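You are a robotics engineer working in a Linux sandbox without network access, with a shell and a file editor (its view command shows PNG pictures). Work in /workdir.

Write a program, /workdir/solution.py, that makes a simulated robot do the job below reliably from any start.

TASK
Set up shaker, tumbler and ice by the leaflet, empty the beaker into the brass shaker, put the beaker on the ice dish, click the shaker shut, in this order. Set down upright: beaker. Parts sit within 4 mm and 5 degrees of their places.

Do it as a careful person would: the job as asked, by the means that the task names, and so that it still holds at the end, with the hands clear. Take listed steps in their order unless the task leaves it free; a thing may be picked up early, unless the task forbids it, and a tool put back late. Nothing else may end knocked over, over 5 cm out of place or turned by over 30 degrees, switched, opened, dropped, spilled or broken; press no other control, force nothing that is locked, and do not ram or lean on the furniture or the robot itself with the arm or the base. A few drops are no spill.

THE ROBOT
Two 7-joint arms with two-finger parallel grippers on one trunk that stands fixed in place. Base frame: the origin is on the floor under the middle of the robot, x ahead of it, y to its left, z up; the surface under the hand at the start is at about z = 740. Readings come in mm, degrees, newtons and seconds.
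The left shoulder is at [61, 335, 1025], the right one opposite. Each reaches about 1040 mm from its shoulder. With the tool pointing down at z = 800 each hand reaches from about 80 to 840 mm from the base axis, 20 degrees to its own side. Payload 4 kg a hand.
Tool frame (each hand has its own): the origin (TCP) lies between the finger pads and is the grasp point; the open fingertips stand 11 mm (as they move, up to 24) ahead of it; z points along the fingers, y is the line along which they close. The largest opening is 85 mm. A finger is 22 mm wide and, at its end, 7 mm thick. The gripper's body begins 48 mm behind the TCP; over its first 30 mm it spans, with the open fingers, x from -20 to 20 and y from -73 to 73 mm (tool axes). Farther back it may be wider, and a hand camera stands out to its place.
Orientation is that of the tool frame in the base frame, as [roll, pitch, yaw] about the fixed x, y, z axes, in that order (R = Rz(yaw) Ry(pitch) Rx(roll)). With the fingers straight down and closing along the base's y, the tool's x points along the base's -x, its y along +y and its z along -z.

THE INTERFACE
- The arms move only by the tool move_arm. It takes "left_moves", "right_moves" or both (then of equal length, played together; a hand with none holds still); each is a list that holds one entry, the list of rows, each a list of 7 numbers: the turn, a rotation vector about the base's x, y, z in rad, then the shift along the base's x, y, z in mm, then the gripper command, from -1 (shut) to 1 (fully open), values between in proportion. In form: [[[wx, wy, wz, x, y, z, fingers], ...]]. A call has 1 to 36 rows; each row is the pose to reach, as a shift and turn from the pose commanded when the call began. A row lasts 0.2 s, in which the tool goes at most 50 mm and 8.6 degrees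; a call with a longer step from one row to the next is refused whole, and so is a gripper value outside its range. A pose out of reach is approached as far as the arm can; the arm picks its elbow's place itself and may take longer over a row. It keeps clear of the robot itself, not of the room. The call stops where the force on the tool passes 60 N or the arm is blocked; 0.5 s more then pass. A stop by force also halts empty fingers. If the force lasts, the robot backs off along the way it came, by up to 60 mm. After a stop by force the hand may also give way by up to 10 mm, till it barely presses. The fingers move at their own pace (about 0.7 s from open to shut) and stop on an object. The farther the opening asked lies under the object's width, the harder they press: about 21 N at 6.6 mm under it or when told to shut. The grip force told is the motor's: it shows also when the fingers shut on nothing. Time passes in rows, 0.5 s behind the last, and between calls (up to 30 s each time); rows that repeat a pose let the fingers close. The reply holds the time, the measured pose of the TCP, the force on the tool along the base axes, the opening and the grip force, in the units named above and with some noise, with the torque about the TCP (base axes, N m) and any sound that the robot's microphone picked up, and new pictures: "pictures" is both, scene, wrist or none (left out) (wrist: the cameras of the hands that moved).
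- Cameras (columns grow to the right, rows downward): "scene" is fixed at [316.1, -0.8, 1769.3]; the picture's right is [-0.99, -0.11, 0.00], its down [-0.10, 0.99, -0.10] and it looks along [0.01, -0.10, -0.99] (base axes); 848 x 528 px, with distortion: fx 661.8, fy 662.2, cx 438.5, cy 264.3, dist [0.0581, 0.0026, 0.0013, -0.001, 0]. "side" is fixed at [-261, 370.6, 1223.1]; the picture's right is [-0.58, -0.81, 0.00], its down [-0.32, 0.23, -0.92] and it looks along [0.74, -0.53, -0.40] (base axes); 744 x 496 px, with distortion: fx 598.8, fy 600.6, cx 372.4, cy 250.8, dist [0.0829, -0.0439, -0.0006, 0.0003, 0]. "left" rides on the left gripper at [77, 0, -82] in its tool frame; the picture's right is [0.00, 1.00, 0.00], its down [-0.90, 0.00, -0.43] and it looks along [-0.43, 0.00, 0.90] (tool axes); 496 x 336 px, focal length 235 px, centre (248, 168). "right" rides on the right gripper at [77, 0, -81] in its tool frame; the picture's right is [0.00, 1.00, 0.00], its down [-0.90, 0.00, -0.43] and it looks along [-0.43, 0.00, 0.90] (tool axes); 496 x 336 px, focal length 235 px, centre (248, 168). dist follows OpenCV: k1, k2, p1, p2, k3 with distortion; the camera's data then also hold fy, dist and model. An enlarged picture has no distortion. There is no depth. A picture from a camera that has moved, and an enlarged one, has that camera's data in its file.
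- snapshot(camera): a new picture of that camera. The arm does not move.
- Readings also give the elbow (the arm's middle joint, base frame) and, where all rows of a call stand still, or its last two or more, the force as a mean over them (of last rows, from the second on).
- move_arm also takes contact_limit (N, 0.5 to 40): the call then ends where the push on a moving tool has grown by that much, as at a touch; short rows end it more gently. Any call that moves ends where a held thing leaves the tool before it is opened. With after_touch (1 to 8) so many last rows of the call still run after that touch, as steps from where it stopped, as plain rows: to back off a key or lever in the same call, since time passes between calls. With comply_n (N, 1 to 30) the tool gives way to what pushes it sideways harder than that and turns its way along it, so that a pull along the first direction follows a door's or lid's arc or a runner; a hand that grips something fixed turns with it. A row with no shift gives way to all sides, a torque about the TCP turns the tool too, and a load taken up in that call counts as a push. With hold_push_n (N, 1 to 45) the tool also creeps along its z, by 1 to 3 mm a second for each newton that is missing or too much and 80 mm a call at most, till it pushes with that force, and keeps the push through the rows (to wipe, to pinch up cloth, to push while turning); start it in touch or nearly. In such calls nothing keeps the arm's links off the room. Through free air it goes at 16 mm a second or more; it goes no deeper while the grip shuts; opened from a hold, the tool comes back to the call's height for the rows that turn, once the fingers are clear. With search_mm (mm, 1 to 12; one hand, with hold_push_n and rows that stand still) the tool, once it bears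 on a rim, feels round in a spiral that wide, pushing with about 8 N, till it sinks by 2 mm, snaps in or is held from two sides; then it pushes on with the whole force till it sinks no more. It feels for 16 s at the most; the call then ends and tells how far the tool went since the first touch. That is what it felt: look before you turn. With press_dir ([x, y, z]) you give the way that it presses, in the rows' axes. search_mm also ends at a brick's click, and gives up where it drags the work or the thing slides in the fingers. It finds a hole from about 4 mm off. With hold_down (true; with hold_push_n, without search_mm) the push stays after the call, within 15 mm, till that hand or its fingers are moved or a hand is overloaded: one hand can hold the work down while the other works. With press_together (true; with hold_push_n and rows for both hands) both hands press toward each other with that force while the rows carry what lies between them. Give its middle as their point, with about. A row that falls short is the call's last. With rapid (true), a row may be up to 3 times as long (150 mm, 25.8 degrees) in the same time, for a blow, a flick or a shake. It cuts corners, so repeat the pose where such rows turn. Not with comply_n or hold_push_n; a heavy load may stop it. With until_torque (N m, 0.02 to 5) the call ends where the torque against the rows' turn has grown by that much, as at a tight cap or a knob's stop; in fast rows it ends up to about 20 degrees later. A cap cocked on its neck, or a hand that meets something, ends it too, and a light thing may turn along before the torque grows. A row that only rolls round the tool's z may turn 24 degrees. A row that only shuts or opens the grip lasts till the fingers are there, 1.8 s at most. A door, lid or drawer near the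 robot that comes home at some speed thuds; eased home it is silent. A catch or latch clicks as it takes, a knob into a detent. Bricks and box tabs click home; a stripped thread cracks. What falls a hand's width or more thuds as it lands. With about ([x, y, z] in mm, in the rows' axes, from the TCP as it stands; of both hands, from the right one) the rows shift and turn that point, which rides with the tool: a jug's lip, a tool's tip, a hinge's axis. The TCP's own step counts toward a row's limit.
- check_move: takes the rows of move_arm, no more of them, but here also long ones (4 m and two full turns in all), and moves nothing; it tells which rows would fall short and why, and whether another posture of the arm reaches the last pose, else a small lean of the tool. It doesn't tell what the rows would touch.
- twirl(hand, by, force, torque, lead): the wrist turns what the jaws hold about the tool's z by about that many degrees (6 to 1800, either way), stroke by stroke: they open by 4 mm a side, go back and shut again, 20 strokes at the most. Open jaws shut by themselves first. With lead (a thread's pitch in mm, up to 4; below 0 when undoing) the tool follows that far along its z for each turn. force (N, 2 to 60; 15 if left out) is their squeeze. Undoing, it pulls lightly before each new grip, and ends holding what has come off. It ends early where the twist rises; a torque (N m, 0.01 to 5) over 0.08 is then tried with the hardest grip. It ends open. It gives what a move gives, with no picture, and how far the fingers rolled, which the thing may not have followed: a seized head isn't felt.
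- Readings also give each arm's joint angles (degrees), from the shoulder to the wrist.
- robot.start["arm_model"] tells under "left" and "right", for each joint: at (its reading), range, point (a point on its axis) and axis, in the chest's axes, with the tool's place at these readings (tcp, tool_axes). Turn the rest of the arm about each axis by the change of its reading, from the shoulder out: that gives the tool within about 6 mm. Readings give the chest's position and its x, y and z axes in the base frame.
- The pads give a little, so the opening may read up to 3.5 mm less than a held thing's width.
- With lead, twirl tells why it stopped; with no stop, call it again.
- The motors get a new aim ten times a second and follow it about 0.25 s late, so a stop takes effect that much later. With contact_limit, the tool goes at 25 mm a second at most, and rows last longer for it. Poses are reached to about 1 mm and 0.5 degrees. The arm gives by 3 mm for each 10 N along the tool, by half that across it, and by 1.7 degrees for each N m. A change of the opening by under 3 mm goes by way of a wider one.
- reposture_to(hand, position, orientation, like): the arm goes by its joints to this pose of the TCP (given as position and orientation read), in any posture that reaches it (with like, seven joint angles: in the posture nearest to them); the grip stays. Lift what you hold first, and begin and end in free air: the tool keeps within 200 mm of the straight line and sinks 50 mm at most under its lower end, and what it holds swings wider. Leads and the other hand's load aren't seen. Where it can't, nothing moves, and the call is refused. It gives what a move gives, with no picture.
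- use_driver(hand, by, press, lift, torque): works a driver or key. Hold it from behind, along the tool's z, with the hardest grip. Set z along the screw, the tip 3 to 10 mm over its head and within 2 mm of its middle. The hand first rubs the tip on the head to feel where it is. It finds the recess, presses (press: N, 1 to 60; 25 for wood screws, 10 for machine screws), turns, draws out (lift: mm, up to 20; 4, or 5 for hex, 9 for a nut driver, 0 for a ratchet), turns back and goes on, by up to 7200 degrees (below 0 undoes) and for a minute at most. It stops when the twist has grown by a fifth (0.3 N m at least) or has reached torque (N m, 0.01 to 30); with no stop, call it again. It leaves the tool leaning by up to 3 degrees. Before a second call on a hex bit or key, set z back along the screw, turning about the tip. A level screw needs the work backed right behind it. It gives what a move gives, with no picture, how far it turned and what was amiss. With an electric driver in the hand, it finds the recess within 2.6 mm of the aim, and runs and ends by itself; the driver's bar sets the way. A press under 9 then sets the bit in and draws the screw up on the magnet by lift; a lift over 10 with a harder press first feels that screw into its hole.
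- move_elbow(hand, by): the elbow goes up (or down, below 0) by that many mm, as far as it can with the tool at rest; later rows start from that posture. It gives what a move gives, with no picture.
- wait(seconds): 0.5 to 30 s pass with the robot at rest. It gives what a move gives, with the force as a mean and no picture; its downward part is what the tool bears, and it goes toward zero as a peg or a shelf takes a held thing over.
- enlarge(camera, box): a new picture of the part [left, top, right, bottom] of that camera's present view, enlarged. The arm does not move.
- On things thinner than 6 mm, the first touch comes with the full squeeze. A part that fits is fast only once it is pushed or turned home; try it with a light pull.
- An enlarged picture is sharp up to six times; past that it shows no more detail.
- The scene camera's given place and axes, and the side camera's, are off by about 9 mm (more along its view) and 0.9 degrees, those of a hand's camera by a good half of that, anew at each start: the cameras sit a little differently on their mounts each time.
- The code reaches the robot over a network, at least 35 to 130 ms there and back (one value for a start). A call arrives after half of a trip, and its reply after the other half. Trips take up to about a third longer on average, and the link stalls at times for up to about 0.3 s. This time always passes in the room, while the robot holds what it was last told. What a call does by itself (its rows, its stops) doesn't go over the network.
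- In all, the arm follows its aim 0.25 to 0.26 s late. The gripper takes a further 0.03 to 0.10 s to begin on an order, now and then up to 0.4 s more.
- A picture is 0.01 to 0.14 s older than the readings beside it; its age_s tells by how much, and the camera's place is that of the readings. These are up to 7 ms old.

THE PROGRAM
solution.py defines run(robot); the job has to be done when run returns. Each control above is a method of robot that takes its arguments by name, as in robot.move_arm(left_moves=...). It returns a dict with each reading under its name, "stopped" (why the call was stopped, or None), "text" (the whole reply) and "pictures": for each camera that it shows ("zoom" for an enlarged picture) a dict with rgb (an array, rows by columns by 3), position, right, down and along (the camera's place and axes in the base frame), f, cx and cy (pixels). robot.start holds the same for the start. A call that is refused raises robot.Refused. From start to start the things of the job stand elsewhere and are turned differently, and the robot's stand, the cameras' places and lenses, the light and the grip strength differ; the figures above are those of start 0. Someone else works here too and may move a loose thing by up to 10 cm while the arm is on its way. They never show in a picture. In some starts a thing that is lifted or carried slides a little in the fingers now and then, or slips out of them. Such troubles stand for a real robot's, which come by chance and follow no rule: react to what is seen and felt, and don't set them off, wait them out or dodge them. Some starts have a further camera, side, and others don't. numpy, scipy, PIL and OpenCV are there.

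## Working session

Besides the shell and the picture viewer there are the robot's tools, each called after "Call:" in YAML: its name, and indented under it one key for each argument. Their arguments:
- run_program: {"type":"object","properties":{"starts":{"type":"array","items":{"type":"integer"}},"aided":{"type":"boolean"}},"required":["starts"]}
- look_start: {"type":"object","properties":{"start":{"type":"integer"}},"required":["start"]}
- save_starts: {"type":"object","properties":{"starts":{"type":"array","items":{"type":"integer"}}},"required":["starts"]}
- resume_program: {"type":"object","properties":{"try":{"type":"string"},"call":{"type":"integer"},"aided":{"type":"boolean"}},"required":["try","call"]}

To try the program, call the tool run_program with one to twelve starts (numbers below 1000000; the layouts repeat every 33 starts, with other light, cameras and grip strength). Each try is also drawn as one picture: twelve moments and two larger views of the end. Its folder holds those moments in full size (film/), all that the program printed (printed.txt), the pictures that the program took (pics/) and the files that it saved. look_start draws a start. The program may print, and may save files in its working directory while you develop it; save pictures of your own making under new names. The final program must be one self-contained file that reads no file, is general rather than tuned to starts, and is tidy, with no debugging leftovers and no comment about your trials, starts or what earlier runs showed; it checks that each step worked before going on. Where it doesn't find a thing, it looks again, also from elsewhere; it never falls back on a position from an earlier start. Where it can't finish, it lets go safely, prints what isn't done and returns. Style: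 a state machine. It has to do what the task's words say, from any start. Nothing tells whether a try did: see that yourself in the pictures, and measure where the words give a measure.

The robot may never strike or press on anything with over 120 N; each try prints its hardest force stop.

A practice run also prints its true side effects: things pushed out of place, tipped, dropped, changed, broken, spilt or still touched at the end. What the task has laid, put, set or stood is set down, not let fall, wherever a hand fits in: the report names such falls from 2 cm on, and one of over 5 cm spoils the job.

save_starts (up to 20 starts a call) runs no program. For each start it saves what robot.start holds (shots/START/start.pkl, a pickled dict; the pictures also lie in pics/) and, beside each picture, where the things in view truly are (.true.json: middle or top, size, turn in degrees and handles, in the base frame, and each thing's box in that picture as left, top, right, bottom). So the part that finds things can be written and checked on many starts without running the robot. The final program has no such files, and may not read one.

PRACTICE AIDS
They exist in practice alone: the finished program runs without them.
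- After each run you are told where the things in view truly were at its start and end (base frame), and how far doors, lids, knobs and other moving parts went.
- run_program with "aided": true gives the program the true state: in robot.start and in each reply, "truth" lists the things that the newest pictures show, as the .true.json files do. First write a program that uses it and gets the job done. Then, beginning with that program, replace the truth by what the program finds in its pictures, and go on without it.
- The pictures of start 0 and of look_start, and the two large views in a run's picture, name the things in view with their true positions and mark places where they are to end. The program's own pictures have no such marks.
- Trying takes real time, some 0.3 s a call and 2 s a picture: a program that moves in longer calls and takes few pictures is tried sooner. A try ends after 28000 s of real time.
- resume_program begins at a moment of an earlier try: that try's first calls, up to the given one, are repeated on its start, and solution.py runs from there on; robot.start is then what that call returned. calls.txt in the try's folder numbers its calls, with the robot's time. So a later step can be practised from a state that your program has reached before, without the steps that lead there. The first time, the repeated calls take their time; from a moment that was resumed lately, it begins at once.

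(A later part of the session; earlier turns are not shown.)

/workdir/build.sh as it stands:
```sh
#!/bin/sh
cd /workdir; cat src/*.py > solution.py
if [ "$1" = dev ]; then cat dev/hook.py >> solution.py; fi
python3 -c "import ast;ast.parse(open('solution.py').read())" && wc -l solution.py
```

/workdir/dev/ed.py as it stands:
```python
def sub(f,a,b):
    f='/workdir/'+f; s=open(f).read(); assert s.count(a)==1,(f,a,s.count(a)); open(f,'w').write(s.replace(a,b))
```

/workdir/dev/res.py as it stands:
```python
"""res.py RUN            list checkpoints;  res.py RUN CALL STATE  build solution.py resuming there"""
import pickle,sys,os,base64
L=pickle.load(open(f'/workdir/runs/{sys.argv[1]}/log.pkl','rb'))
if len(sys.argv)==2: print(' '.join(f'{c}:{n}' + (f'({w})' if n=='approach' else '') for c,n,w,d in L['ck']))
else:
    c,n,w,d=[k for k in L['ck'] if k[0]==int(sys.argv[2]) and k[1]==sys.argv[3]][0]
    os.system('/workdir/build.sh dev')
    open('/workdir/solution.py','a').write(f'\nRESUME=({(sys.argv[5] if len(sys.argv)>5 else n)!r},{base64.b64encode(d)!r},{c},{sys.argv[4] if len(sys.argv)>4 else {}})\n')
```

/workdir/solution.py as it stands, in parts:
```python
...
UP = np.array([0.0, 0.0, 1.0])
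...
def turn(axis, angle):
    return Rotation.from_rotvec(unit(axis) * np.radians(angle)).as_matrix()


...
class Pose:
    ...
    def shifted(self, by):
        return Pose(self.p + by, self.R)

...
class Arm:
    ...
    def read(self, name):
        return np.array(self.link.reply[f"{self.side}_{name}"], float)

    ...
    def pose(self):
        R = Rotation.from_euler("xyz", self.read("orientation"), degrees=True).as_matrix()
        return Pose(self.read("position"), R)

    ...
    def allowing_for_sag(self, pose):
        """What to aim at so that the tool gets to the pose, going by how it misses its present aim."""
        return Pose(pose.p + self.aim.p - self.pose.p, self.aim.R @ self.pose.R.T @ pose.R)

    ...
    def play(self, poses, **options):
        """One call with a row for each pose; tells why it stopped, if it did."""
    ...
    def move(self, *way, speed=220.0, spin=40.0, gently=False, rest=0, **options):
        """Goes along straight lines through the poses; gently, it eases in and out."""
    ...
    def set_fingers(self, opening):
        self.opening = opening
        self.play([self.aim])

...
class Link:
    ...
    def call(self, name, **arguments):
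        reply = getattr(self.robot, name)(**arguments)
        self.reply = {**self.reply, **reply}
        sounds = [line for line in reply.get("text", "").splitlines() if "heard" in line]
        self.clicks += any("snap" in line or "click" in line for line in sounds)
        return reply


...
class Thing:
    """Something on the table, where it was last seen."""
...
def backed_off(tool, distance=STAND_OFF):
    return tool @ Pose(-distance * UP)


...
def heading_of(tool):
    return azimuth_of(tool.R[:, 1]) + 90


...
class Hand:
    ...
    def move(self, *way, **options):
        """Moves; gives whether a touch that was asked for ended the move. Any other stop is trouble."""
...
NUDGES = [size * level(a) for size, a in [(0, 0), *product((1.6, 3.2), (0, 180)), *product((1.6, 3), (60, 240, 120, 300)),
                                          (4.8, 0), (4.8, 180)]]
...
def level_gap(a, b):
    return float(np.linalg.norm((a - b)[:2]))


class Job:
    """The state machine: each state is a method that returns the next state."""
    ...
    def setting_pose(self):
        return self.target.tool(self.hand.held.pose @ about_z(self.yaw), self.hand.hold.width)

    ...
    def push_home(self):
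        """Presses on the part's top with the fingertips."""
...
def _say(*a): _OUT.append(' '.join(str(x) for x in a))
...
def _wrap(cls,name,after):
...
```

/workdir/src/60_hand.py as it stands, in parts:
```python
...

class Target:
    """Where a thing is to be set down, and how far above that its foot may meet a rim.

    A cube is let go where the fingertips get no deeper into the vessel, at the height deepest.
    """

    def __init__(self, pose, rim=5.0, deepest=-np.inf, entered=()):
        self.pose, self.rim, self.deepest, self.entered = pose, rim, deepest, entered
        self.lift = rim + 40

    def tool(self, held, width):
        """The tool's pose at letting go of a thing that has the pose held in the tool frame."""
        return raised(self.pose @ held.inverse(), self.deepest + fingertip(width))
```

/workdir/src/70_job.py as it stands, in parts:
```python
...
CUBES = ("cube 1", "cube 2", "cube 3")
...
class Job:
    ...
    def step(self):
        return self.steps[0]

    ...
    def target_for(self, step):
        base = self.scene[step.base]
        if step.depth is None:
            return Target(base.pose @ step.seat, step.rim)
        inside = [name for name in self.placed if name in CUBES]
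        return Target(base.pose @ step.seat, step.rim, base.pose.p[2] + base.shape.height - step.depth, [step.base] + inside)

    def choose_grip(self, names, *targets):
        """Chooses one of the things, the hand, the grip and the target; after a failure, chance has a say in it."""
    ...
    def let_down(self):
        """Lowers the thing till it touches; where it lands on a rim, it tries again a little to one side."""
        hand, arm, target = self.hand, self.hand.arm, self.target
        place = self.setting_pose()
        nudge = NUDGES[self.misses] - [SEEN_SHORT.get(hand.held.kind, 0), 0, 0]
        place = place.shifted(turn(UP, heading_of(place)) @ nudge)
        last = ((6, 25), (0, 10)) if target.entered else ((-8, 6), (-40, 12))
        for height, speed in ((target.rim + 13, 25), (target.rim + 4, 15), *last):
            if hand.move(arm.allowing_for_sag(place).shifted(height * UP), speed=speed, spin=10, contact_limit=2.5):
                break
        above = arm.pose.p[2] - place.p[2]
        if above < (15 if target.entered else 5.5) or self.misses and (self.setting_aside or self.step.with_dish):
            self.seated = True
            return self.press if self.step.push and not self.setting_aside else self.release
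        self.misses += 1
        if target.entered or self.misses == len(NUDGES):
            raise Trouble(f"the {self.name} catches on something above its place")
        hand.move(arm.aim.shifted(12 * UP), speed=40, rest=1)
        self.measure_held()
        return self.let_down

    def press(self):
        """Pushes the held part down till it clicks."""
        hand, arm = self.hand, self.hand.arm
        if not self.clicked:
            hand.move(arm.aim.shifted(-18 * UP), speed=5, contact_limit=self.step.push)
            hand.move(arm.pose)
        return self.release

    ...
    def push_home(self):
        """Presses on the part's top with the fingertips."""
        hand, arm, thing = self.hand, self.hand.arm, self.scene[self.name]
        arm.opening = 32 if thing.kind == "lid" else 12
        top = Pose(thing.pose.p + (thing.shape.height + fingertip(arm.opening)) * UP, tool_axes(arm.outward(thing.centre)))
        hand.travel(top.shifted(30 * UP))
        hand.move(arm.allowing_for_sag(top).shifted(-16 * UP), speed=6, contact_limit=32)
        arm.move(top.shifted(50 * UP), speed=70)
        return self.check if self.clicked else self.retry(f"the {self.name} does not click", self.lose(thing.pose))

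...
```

Call:
resume_program:
  try: "047_start356"
  call: 311
  aided: true

```text
start 356: the program ran to its end; ended at 553 s after 49 calls; force stops 0; side effects: none; picture: runs/050_start356/film.png
truly, at the start (base frame, mm): brass shaker middle [518.0, 187.0, 799.0], turned 82.0 degrees; low tumbler middle [493.0, -10.0, 782.0], turned -94.0 degrees; big ice cube middle [304.0, 320.0, 776.0], turned -3.0 degrees; big ice cube middle [304.0, 258.0, 776.0], turned 5.0 degrees; big ice cube middle [344.0, 222.0, 772.0], turned 10.0 degrees; beaker middle [459.0, 327.0, 806.0], turned 151.0 degrees; ice dish middle [332.0, 271.0, 754.0], turned -89.0 degrees; strainer insert middle [412.0, -309.0, 761.0], turned -112.0 degrees; domed shaker lid middle [230.0, -120.0, 775.0], turned -178.0 degrees; shaker cap middle [504.0, -134.0, 752.0], turned 12.0 degrees; slate stand middle [368.0, 30.0, 760.0], turned -90.0 degrees; shaker board middle [368.0, 30.0, 745.0], turned -90.0 degrees
truly, at the end (base frame, mm): brass shaker middle [369.0, 80.0, 817.0], turned 83.0 degrees; low tumbler middle [368.0, -22.0, 794.0], turned -115.0 degrees; big ice cube middle [368.0, -21.0, 784.0], turned 0.0 degrees; beaker middle [332.0, 270.0, 810.0], turned 151.0 degrees; ice dish middle [332.0, 271.0, 754.0], turned -89.0 degrees; strainer insert middle [369.0, 79.0, 882.0], turned -103.0 degrees; domed shaker lid middle [369.0, 80.0, 896.0], turned 168.0 degrees; shaker cap middle [369.0, 80.0, 919.0], turned 12.0 degrees
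The job is done. real 103 mem 103
```

```bash
cd /workdir && cut -c1-200 $(ls -d runs/* | tail -1)/log.txt | head -30
```

```text
>> (22, False, np.float64(20.7)) 480.7 [  1.3  -2.6 950.3] [-0.4  0.1 -1. ] sh (1, 1, 817, 0) cubes str (1, 0, 882, 0) lid (-3, -1, 912, 1)
>> (13, False, np.float64(13.8)) 481.8 [  4.3  -2.1 943.4] [-0.3  0.1 -0.8] sh (1, 1, 817, 0) cubes str (1, 0, 882, 0) lid (0, -1, 905, 1)
>> (7.5, False, np.float64(6.7)) 483.6 [  3.2  -1.8 936.3] [ 0.2 -0.5  0. ] sh (0, 0, 817, 1) cubes str (-1, -1, 882, 1) lid (-1, 0, 898, 1)
>> release 486.7 [  18.5   -7.  1004.7] [-0.3  0.1  0.4] sh (1, 1, 817, 0) cubes str (1, 0, 882, 0) lid (1, 0, 898, 0)
[493s #322]  check 0.53 off [1.2 0.8 0. ] err[ 0.3  0.3 -2.2] t0/0 free 0.63 err[0.1 0.2 0.4] t0/0
>> check 492.7 [   6.  -102.7 1004.5] [-0.2  0.2  0. ] sh (1, 1, 817, 0) cubes str (1, 0, 882, 0) lid (1, 0, 898, 0)
   #325  ['heard: snap'] [369.2  80.5 948.6] [-1.9 -3.2 16.1] 31.9
>> push_home 506.2 [   2.3    0.5 1001.2] [ 0.  -0.3 -0.5] sh (1, 1, 817, 0) cubes str (1, 0, 882, 0) lid (1, 1, 896, 0)
[512s #333]  check 0.60 off [1.3 1.3 0. ] err[ 0.4 -0.1 -0.2] t0/0 free 0.63 err[ 0.2 -0.2  0.6] t1/0
>> check 512.2 [   6.6 -102.3 1004. ] [-0.4  0.3  0.5] sh (1, 1, 817, 0) cubes str (1, 0, 882, 0) lid (1, 1, 896, 0)
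Done: the lid clicked on
[512s #333] choose cap right grip [ 0.  0. 32.] head 0 lean 0
  #336 hover 0.71 moved [ 0.3 -0.1  0. ] err[-0.2  0.8 -0.2] t0/0
  #341 held 0.75 w45.9 prior err[-0.4  0.1  0.1] t0/0 fit err[-0.4  0.5 -0.5] t0/0
  #344 held 0.76 w45.9 prior err[-0.6  0.3 -1. ] t0/0 fit err[-0.2  0.6 -0.4] t0/0
     base lid 0.58 [-0.6  0.4  0. ] err[-0.2  0.3 -0.2] t0/0
  #348 down [-0.3  0.   2. ] head 1 miss 0 [0.1 0.7 0.3]
   #349 stopped in row 10 (right hand): TOUCH's line, as far along as  ['heard: snap'] [367.7  80.1 939.4] [ 0.8  0.2 -1.8] 45.9
>> press 540.0 [ -0.2   1.2 939.4] [ 0.3 -0.6 -2.5] sh (1, 1, 817, 0) cubes str (1, 1, 882, 0) lid (1, 1, 897, 0)
>> release 542.9 [  -1.1   -0.6 1009.3] [ 0.3  0.  -0.2] sh (1, 1, 817, 0) cubes str (1, 0, 882, 0) lid (1, 1, 896, 0)
[548s #358]  check 0.65 off [ 0.2 -0.4 -0. ] err[-0.  -0.1 -0.3] t0/0 free 0.66 err[ 0.1  0.1 -0.4] t1/0
>> check 548.5 [   7.4 -102.4 1023.7] [ 0.   0.8 -0.2] sh (1, 1, 817, 0) cubes str (1, 0, 882, 0) lid (1, 1, 896, 0)
Done: the cap clicked on
The job is done.
```

```bash
cd /workdir && cat > dev/x3.py <<'EOF'

def _show(j,tag):
    arm=j.hand.arm
    T=_TRUTH; o=np.array(j.scene['shaker'].pose.p.round())*[1,1,0]
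    s=[t for t in T if 'brass' in t['name']]; o=j.o=getattr(j,'o',np.array(s[0]['centre'])*[1,1,0] if s else o)
    g=lambda n:[(*(np.array(t['centre'])-o).astype(int).tolist(),t['tilt']%90) for t in T if n in t['name'] and level_gap(np.array(t['centre']),o)<20]
    _say('>>',tag,arm.read('wrist_force'),'sh',*g('brass'),'cubes',*[c[:2] for c in g('cube')],'lid',*g('lid'))
def _exp(j):
    hand,arm,target=j.hand,j.hand.arm,j.target
    hh,off=j.trials.pop(0); _say('>> ----',hh,off)
    place0=j.setting_pose()
    place0=place0.shifted(turn(UP,heading_of(place0))@(NUDGES[0]-[0.7,0,0]))
    place=place0.shifted([*off,0])
    for h,s in ((22,25),(13,15),(hh,6)):
        t=hand.move(arm.allowing_for_sag(place).shifted(h*UP),speed=s,spin=10,contact_limit=2.5)
        if h<20 or t: _show(j,(h,t,float(round(arm.pose.p[2]-place.p[2],1))))
        if t: break
    held=hand.held
    if arm.pose.p[2]-place.p[2]<9:
        hand.held=None; arm.set_fingers(hand.hold.opening); arm.play([arm.aim]*4); _show(j,'open')
        if not j.trials:
            j.scene.things['lid']=Thing('lid',target.pose); hand.move(backed_off(arm.aim),speed=70,rest=1); j.push_home(); _show(j,'pushed'); return None
        hand.move(arm.allowing_for_sag(place0).shifted(2*UP),speed=10,rest=2); arm.set_fingers(0); hand.held=held
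    hand.move(arm.aim.shifted(30*UP),speed=20,rest=1); _show(j,'lifted')
    return j.carry if j.trials else None
Job.let_down=_exp
EOF
python3 dev/res.py 047_start356 306 carry "{'trials':[(7.5,[0,0]),(7.5,[1.5,0]),(7.5,[0,1.5]),(7.5,[-1.5,0]),(7.5,[0,-1.5]),(7.5,[3,0]),(7.5,[0,3]),(7.5,[-4.5,0]),(7.5,[0,0])]}" && cat dev/x3.py >> solution.py
```

```text
2401 solution.py
```

Call:
resume_program:
  try: "047_start356"
  call: 306
  aided: true

```text
start 356: the program ran to its end; ended at 596 s after 100 calls; force stops 0; side effects: none; picture: runs/051_start356/film.png
truly, at the start (base frame, mm): brass shaker middle [518.0, 187.0, 799.0], turned 82.0 degrees; low tumbler middle [493.0, -10.0, 782.0], turned -94.0 degrees; big ice cube middle [304.0, 320.0, 776.0], turned -3.0 degrees; big ice cube middle [304.0, 258.0, 776.0], turned 5.0 degrees; big ice cube middle [344.0, 222.0, 772.0], turned 10.0 degrees; beaker middle [459.0, 327.0, 806.0], turned 151.0 degrees; ice dish middle [332.0, 271.0, 754.0], turned -89.0 degrees; strainer insert middle [412.0, -309.0, 761.0], turned -112.0 degrees; domed shaker lid middle [230.0, -120.0, 775.0], turned -178.0 degrees; shaker cap middle [504.0, -134.0, 752.0], turned 12.0 degrees; slate stand middle [368.0, 30.0, 760.0], turned -90.0 degrees; shaker board middle [368.0, 30.0, 745.0], turned -90.0 degrees
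truly, at the end (base frame, mm): brass shaker middle [369.0, 80.0, 817.0], turned 83.0 degrees; low tumbler middle [368.0, -22.0, 794.0], turned -115.0 degrees; big ice cube middle [370.0, 81.0, 780.0], turned 0.0 degrees; big ice cube middle [368.0, -21.0, 784.0], turned 0.0 degrees; big ice cube middle [369.0, 80.0, 817.0], turned 0.0 degrees; beaker middle [332.0, 270.0, 810.0], turned 151.0 degrees; ice dish middle [332.0, 271.0, 754.0], turned -89.0 degrees; strainer insert middle [369.0, 80.0, 882.0], turned -103.0 degrees; domed shaker lid middle [369.0, 80.0, 896.0], turned 166.0 degrees; shaker cap middle [504.0, -134.0, 752.0], turned 12.0 degrees; slate stand middle [368.0, 30.0, 760.0], turned -90.0 degrees; shaker board middle [368.0, 30.0, 745.0], turned -90.0 degrees; leaflet middle [721.0, 40.0, 873.0], turned -81.0 degrees
 real 205 mem 100
```

```bash
cd /workdir && grep -E '>>|Trouble|Trace|heard' $(ls -d runs/* | tail -1)/log.txt | cut -c1-170
```

```text
>> ---- 7.5 [0, 0]
>> (13, False, 12.8) [-0.5 -0.3 -1.4] sh (0, 0, 817, 0) cubes (0, 1) (-1, 0) lid (-1, 0, 908, 1)
>> (7.5, False, 7.6) [ 0.5  0.9 -1.1] sh (0, 0, 817, 0) cubes (0, 1) (-1, 0) lid (-1, 0, 903, 1)
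>> open [-0.2  0.3  0.5] sh (0, 0, 817, 0) cubes (0, 1) (-1, 0) lid (0, 0, 898, 0)
>> lifted [ 0.4  0.  -1. ] sh (0, 0, 817, 0) cubes (0, 1) (-1, 0) lid (0, 0, 927, 0)
>> ---- 7.5 [1.5, 0]
>> (13, False, 13.1) [ 0.   0.7 -1. ] sh (0, 0, 817, 0) cubes (0, 1) (-1, 0) lid (0, 1, 908, 1)
>> (7.5, True, 12.1) [ 0.  -0.3  1.1] sh (0, 0, 817, 0) cubes (0, 1) (-1, 0) lid (1, 1, 907, 1)
>> lifted [-0.8  0.2 -1.4] sh (0, 0, 817, 0) cubes (0, 1) (-1, 0) lid (1, 1, 936, 1)
>> ---- 7.5 [0, 1.5]
>> (13, False, 12.5) [-0.1 -0.7 -0.7] sh (0, 0, 817, 0) cubes (0, 1) (-1, 0) lid (-2, 2, 908, 1)
>> (7.5, True, 11.1) [ 0.8 -0.7  0.4] sh (0, 0, 817, 0) cubes (0, 1) (-1, 0) lid (-1, 2, 906, 1)
>> lifted [-0.6 -0.3 -0.7] sh (0, 0, 817, 0) cubes (0, 1) (-1, 0) lid (-1, 2, 936, 1)
>> ---- 7.5 [-1.5, 0]
>> (13, False, 13.1) [ 0.1  0.2 -1.6] sh (0, 0, 817, 0) cubes (0, 1) (-1, 0) lid (-3, -1, 908, 1)
>> (7.5, True, 9.1) [-0.3  0.1 -0.7] sh (0, 0, 817, 0) cubes (0, 1) (-1, 0) lid (-2, 0, 904, 1)
>> lifted [ 0.  -0.4 -1.6] sh (0, 0, 817, 0) cubes (0, 1) (-1, 0) lid (-2, 0, 935, 1)
>> ---- 7.5 [0, -1.5]
>> (13, False, 12.9) [ 0.1  0.2 -1.5] sh (0, 0, 817, 0) cubes (0, 1) (-1, 0) lid (-3, -3, 908, 1)
>> (7.5, False, 8.1) [ 0.2  0.7 -0.3] sh (0, 0, 817, 0) cubes (0, 1) (-1, 0) lid (-1, -1, 903, 1)
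>> open [ 0.1 -0.9 -0.1] sh (0, 0, 817, 0) cubes (0, 1) (-1, 0) lid (0, 0, 898, 0)
>> lifted [-0.2 -0.7 -1.1] sh (0, 0, 817, 0) cubes (0, 1) (-1, 0) lid (0, 0, 927, 0)
>> ---- 7.5 [3, 0]
>> (13, False, 13.6) [ 0.3  1.  -0.7] sh (0, 0, 817, 0) cubes (0, 1) (-1, 0) lid (0, 0, 909, 1)
>> (7.5, True, 8.7) [-0.8  0.1 -0.6] sh (0, 0, 817, 0) cubes (0, 1) (-1, 0) lid (1, 0, 904, 0)
>> open [ 0.2 -0.3  0. ] sh (0, 0, 817, 0) cubes (0, 1) (-1, 0) lid (0, -1, 898, 0)
>> lifted [-0.1 -0.2 -0.7] sh (0, 0, 817, 0) cubes (0, 1) (-1, 0) lid (-1, 0, 928, 0)
>> ---- 7.5 [0, 3]
>> (13, False, 13.7) [ 0.7 -0.4 -0.7] sh (0, 0, 817, 0) cubes (0, 1) (-1, 0) lid (-1, 4, 908, 1)
>> (7.5, True, 11.3) [ 0.9  0.9 -0.3] sh (0, 0, 817, 0) cubes (0, 1) (-1, 0) lid (-1, 3, 906, 1)
>> lifted [-0.8  0.4 -1. ] sh (0, 0, 817, 0) cubes (0, 1) (-1, 0) lid (-1, 3, 937, 1)
>> ---- 7.5 [-4.5, 0]
>> (13, False, 12.8) [-0.4 -0.8  0.1] sh (0, 0, 817, 0) cubes (0, 1) (-1, 0) lid (-3, 0, 908, 1)
>> (7.5, True, 10.8) [ 0.2 -0.1  1. ] sh (0, 0, 817, 0) cubes (0, 1) (-1, 0) lid (-5, 0, 906, 1)
>> lifted [ 0.1 -0.4 -0.3] sh (0, 0, 817, 0) cubes (0, 1) (-1, 0) lid (-5, 0, 936, 1)
>> ---- 7.5 [0, 0]
>> (13, False, 12.6) [-0.2  0.1 -1.6] sh (0, 0, 817, 0) cubes (0, 1) (-1, 0) lid (-1, 1, 908, 1)
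>> (7.5, False, 7.1) [-0.5  0.2 -0.5] sh (0, 0, 817, 0) cubes (0, 1) (-1, 0) lid (0, -1, 902, 1)
>> open [-0.2 -0.5  0.4] sh (0, 0, 817, 0) cubes (0, 1) (-1, 0) lid (0, -1, 898, 0)
   #404  ['heard: snap'] [369.4  82.1 948.2] [-3.5 -3.4 22.5] 32.8
>> pushed [ 0.6 -0.4 -0.2] sh (0, 0, 817, 0) cubes (1, 1) (0, 0) lid (0, 0, 896, 0)
```

```bash
cd /workdir && rm -rf src_v5 && cp -r src src_v5 && python3 - <<'EOF'
exec(open('dev/ed.py').read())
sub('src/60_hand.py','''class Target:
    """Where a thing is to be set down, and how far above that its foot may meet a rim.

    A cube is let go where the fingertips get no deeper into the vessel, at the height deepest.
    """

    def __init__(self, pose, rim=5.0, deepest=-np.inf, entered=()):
        self.pose, self.rim, self.deepest, self.entered = pose, rim, deepest, entered
''','''# The end of the way down, as heights over the place with their speeds, and the height under which the thing is there.
# The lid is let go early and centres itself: held any longer, it would tip the shaker and set the ice drifting.
TILL_IT_TOUCHES = (((-8, 6), (-40, 12)), 5.5)
INTO_A_VESSEL = (((6, 25), (0, 10)), 15)
JUST_PAST_THE_RIM = (((7.5, 6),), 10)


class Target:
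    """Where a thing is to be set down, and how far above that its foot may meet a rim.

    A cube is let go where the fingertips get no deeper into the vessel, at the height deepest.
    """

    def __init__(self, pose, rim=5.0, descent=TILL_IT_TOUCHES, deepest=-np.inf, entered=()):
        self.pose, self.rim, self.descent, self.deepest, self.entered = pose, rim, descent, deepest, entered
''')
sub('src/70_job.py','''        base = self.scene[step.base]
        if step.depth is None:
            return Target(base.pose @ step.seat, step.rim)
        inside = [name for name in self.placed if name in CUBES]
        return Target(base.pose @ step.seat, step.rim, base.pose.p[2] + base.shape.height - step.depth, [step.base] + inside)
''','''        base = self.scene[step.base]
        seat = base.pose @ step.seat
        if step.depth is None:
            return Target(seat, step.rim, JUST_PAST_THE_RIM if step.kind == "lid" else TILL_IT_TOUCHES)
        entered = [step.base] + [name for name in self.placed if name in CUBES]
        return Target(seat, step.rim, INTO_A_VESSEL, base.pose.p[2] + base.shape.height - step.depth, entered)
''')
sub('src/70_job.py','''        last = ((6, 25), (0, 10)) if target.entered else ((-8, 6), (-40, 12))
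''','''        last, low_enough = target.descent
''')
sub('src/70_job.py','''        if above < (15 if target.entered else 5.5) or self.misses and (self.setting_aside or self.step.with_dish):
            self.seated = True
            return self.press if self.step.push and not self.setting_aside else self.release
''','''        if above < low_enough or self.misses and (self.setting_aside or self.step.with_dish):
            self.seated = True
            return self.press if self.name == "cap" and not self.setting_aside else self.release
''')
sub('src/70_job.py','''        """Pushes the held part down till it clicks."""''','''        """Pushes the held cap down till it clicks."""''')
sub('src/70_job.py','''        """Presses on the part's top with the fingertips."""''','''        """Presses on the part's top with the fingertips till it clicks, harder if need be."""''')
sub('src/70_job.py','''        hand.move(arm.allowing_for_sag(top).shifted(-16 * UP), speed=6, contact_limit=32)
''','''        hand.move(arm.allowing_for_sag(top).shifted(8 * UP), contact_limit=3)
        for force in (self.step.push + 2, 32):
            if not self.clicked:
                hand.move(arm.allowing_for_sag(top).shifted(-force * UP), speed=6, contact_limit=force)
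''')
EOF
grep -n "Target(" src/*.py | cut -c1-150; grep -n "def push_home" -A16 src/70_job.py
```

```text
src/70_job.py:220:            return Target(seat, step.rim, JUST_PAST_THE_RIM if step.kind == "lid" else TILL_IT_TOUCHES)
src/70_job.py:222:        return Target(seat, step.rim, INTO_A_VESSEL, base.pose.p[2] + base.shape.height - step.depth, entered)
src/70_job.py:264:        self.target, self.seated = Target(place or dish), place is None
src/70_job.py:278:        if self.choose_grip([name], Target(place)):
src/70_job.py:283:                                         for way in hand.ways_to_take(name, thing, [Target(place)])), default=np.inf))
src/70_job.py:284:        return self.approach if any(self.choose_grip([name], Target(thing.pose)) for thing in laid) else self.make_room
src/70_job.py:295:            if place and (place.gap(pose)[0] > 10 or pose.tilt > 6) and self.choose_grip([name], Target(place)):
src/70_job.py:331:            self.target, self.setting_aside, self.seated = Target(self.origin), True, True
src/70_job.py:546:        self.target, self.setting_aside, self.misses = Target(place or self.origin), True, 0
498:    def push_home(self):
499-        """Presses on the part's top with the fingertips till it clicks, harder if need be."""
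500-        hand, arm, thing = self.hand, self.hand.arm, self.scene[self.name]
501-        arm.opening = 32 if thing.kind == "lid" else 12
502-        top = Pose(thing.pose.p + (thing.shape.height + fingertip(arm.opening)) * UP, tool_axes(arm.outward(thing.centre)))
503-        hand.travel(top.shifted(30 * UP))
504-        hand.move(arm.allowing_for_sag(top).shifted(8 * UP), contact_limit=3)
505-        for force in (self.step.push + 2, 32):
506-            if not self.clicked:
507-                hand.move(arm.allowing_for_sag(top).shifted(-force * UP), speed=6, contact_limit=force)
508-        arm.move(top.shifted(50 * UP), speed=70)
509-        return self.check if self.clicked else self.retry(f"the {self.name} does not click", self.lose(thing.pose))
510-
511-    def next_step(self):
512-        print("Done:", self.steps.pop(0).words)
513-        self.placed.append(self.name)
514-        self.name, self.origin, self.clicks_before = None, None, self.link.clicks
```

```bash
cd /workdir && python3 - <<'EOF'
exec(open('dev/ed.py').read())
sub('src/70_job.py','''        for force in (self.step.push + 2, 32):
            if not self.clicked:
                hand.move(arm.allowing_for_sag(top).shifted(-force * UP), speed=6, contact_limit=force)
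''','''        for force, depth in ((self.step.push + 2, 24), (32, 34)):
            if not self.clicked:
                hand.move(arm.allowing_for_sag(top).shifted(-depth * UP), speed=6, contact_limit=force)
''')
EOF
python3 dev/res.py 047_start356 299 choose && cat >> solution.py <<'EOF'

def _show(j,tag):
    arm=j.hand.arm
    T=j.link.call('snapshot',camera='scene').get('truth') if tag=='push_home' else _TRUTH
    o=np.array(j.scene['shaker'].pose.p.round())*[1,1,0]
    g=lambda n:[(*(np.array(t['centre'])-o).astype(int).tolist(),t['tilt']%90) for t in T if n in t['name'] and level_gap(np.array(t['centre']),o)<20]
    _say('>>',tag,'sh',*g('brass'),'cubes',*[c[:2] for c in g('cube')],'lid',*g('lid'))
for _n in ('let_down','release','check','push_home','press'):
    _wrap(Job,_n,(lambda n:lambda j,r,b:_show(j,n))(_n))
EOF
```

```text
2412 solution.py
```

Call:
resume_program:
  try: "047_start356"
  call: 299
  aided: true

```text
start 356: the program ran to its end; ended at 551 s after 62 calls; force stops 0; side effects: none; picture: runs/052_start356/film.png
truly, at the start (base frame, mm): brass shaker middle [518.0, 187.0, 799.0], turned 82.0 degrees; low tumbler middle [493.0, -10.0, 782.0], turned -94.0 degrees; big ice cube middle [304.0, 320.0, 776.0], turned -3.0 degrees; big ice cube middle [304.0, 258.0, 776.0], turned 5.0 degrees; big ice cube middle [344.0, 222.0, 772.0], turned 10.0 degrees; beaker middle [459.0, 327.0, 806.0], turned 151.0 degrees; ice dish middle [332.0, 271.0, 754.0], turned -89.0 degrees; strainer insert middle [412.0, -309.0, 761.0], turned -112.0 degrees; domed shaker lid middle [230.0, -120.0, 775.0], turned -178.0 degrees; shaker cap middle [504.0, -134.0, 752.0], turned 12.0 degrees; slate stand middle [368.0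, 30.0, 760.0], turned -90.0 degrees; shaker board middle [368.0, 30.0, 745.0], turned -90.0 degrees
truly, at the end (base frame, mm): brass shaker middle [369.0, 80.0, 817.0], turned 83.0 degrees; low tumbler middle [368.0, -23.0, 794.0], turned -115.0 degrees; big ice cube middle [369.0, 81.0, 780.0], turned 0.0 degrees; big ice cube middle [368.0, -21.0, 784.0], turned 0.0 degrees; big ice cube middle [368.0, 80.0, 817.0], turned 0.0 degrees; beaker middle [332.0, 270.0, 810.0], turned 151.0 degrees; ice dish middle [332.0, 271.0, 754.0], turned -89.0 degrees; strainer insert middle [369.0, 80.0, 882.0], turned -103.0 degrees; domed shaker lid middle [369.0, 80.0, 896.0], turned 168.0 degrees; shaker cap middle [369.0, 80.0, 919.0], turned 11.0 degrees
The job is done. real 127 mem 103
```

```bash
cd /workdir && cut -c1-170 $(ls -d runs/* | tail -1)/log.txt
```

```text
[463s #299] choose lid right grip [ 3.6  0.  63.5] head 0 lean 7
  #302 hover 0.60 moved [-0.3  0.   0. ] err[-0.5  0.8 -0.8] t8/8
  #307 held 0.62 w39.4 prior err[-1.  -0.4 -0.7] t8/8 fit err[0.4 0.7 0.4] t7/8
  #310 held 0.62 w39.4 prior err[1.2 1.3 0.8] t0/1 fit err[0.5 1.  1.4] t0/1
     base shaker 0.43 [0.2 1.6 0. ] err[-0.4  0.3 -0.5] t0/0
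  #314 down [-1.2  0.2  6.9] head -15 miss 0 [ 0.7  0.6 -1.7]
>> let_down sh (0, 0, 817, 0) cubes (0, 1) (-1, 0) lid (-2, 0, 901, 1)
>> release sh (0, 0, 817, 0) cubes (0, 1) (-1, 0) lid (0, 0, 898, 0)
[494s #322]  check 0.56 off [ 0.8 -0.6  0. ] err[ 0.4 -0.2 -2.2] t0/0 free 0.61 err[ 0.4 -0.3  0.1] t1/0
>> check sh (0, 0, 817, 0) cubes (0, 1) (-1, 0) lid (0, 0, 898, 0)
   #326 stopped in row 20 (right hand): TOUCH's line, as far along as  ['heard: snap'] [369.6  79.9 948.6] [-0.7  1.1  0.1] 32.1
>> push_home sh (0, 0, 817, 0) cubes (0, 1) (-1, 0) lid (0, 0, 896, 0)
[509s #334]  check 0.57 off [ 0.8 -0.9  0. ] err[ 0.4 -0.6 -0.2] t0/0 free 0.62 err[ 0.2 -0.7  1.5] t0/0
>> check sh (0, 0, 817, 0) cubes (0, 1) (-1, 0) lid (0, 0, 896, 0)
Done: the lid clicked on
[509s #334] choose cap right grip [ 0.  0. 32.] head 0 lean 0
  #337 hover 0.71 moved [ 0.1 -0.2  0. ] err[-0.4  0.7 -0.2] t0/0
  #342 held 0.78 w46.1 prior err[-0.6  0.2 -0.3] t0/0 fit err[-0.5  1.  -0.3] t0/0
  #345 held 0.74 w46.1 prior err[-0.6  1.2  0.1] t0/1 fit err[-0.5  1.1  0.5] t0/1
     base lid 0.59 [-0.7  0.7  0. ] err[-0.3  0.2 -0.2] t0/0
  #349 down [-0.2  0.2  2.1] head 0 miss 0 [0.9 0.6 0.5]
>> let_down sh (0, 0, 817, 0) cubes (0, 1) (-1, 0) lid (0, 0, 896, 0)
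   #350 stopped in row 10 (right hand): TOUCH's line, as far along as  ['heard: snap'] [367.5  80.  939.7] [ 0.  -0.2  0.6] 46.1
>> press sh (0, 0, 817, 0) cubes (0, 1) (-1, 0) lid (0, 0, 897, 0)
>> release sh (0, 0, 817, 0) cubes (0, 1) (-1, 0) lid (0, 0, 896, 0)
[546s #359]  check 0.59 off [ 0.2 -0.2 -0. ] err[-0.1  0.  -0.3] t0/0 free 0.61 err[-0.   0.3 -1. ] t1/0
>> check sh (0, 0, 817, 0) cubes (0, 1) (-1, 0) lid (0, 0, 896, 0)
Done: the cap clicked on
The job is done.
```

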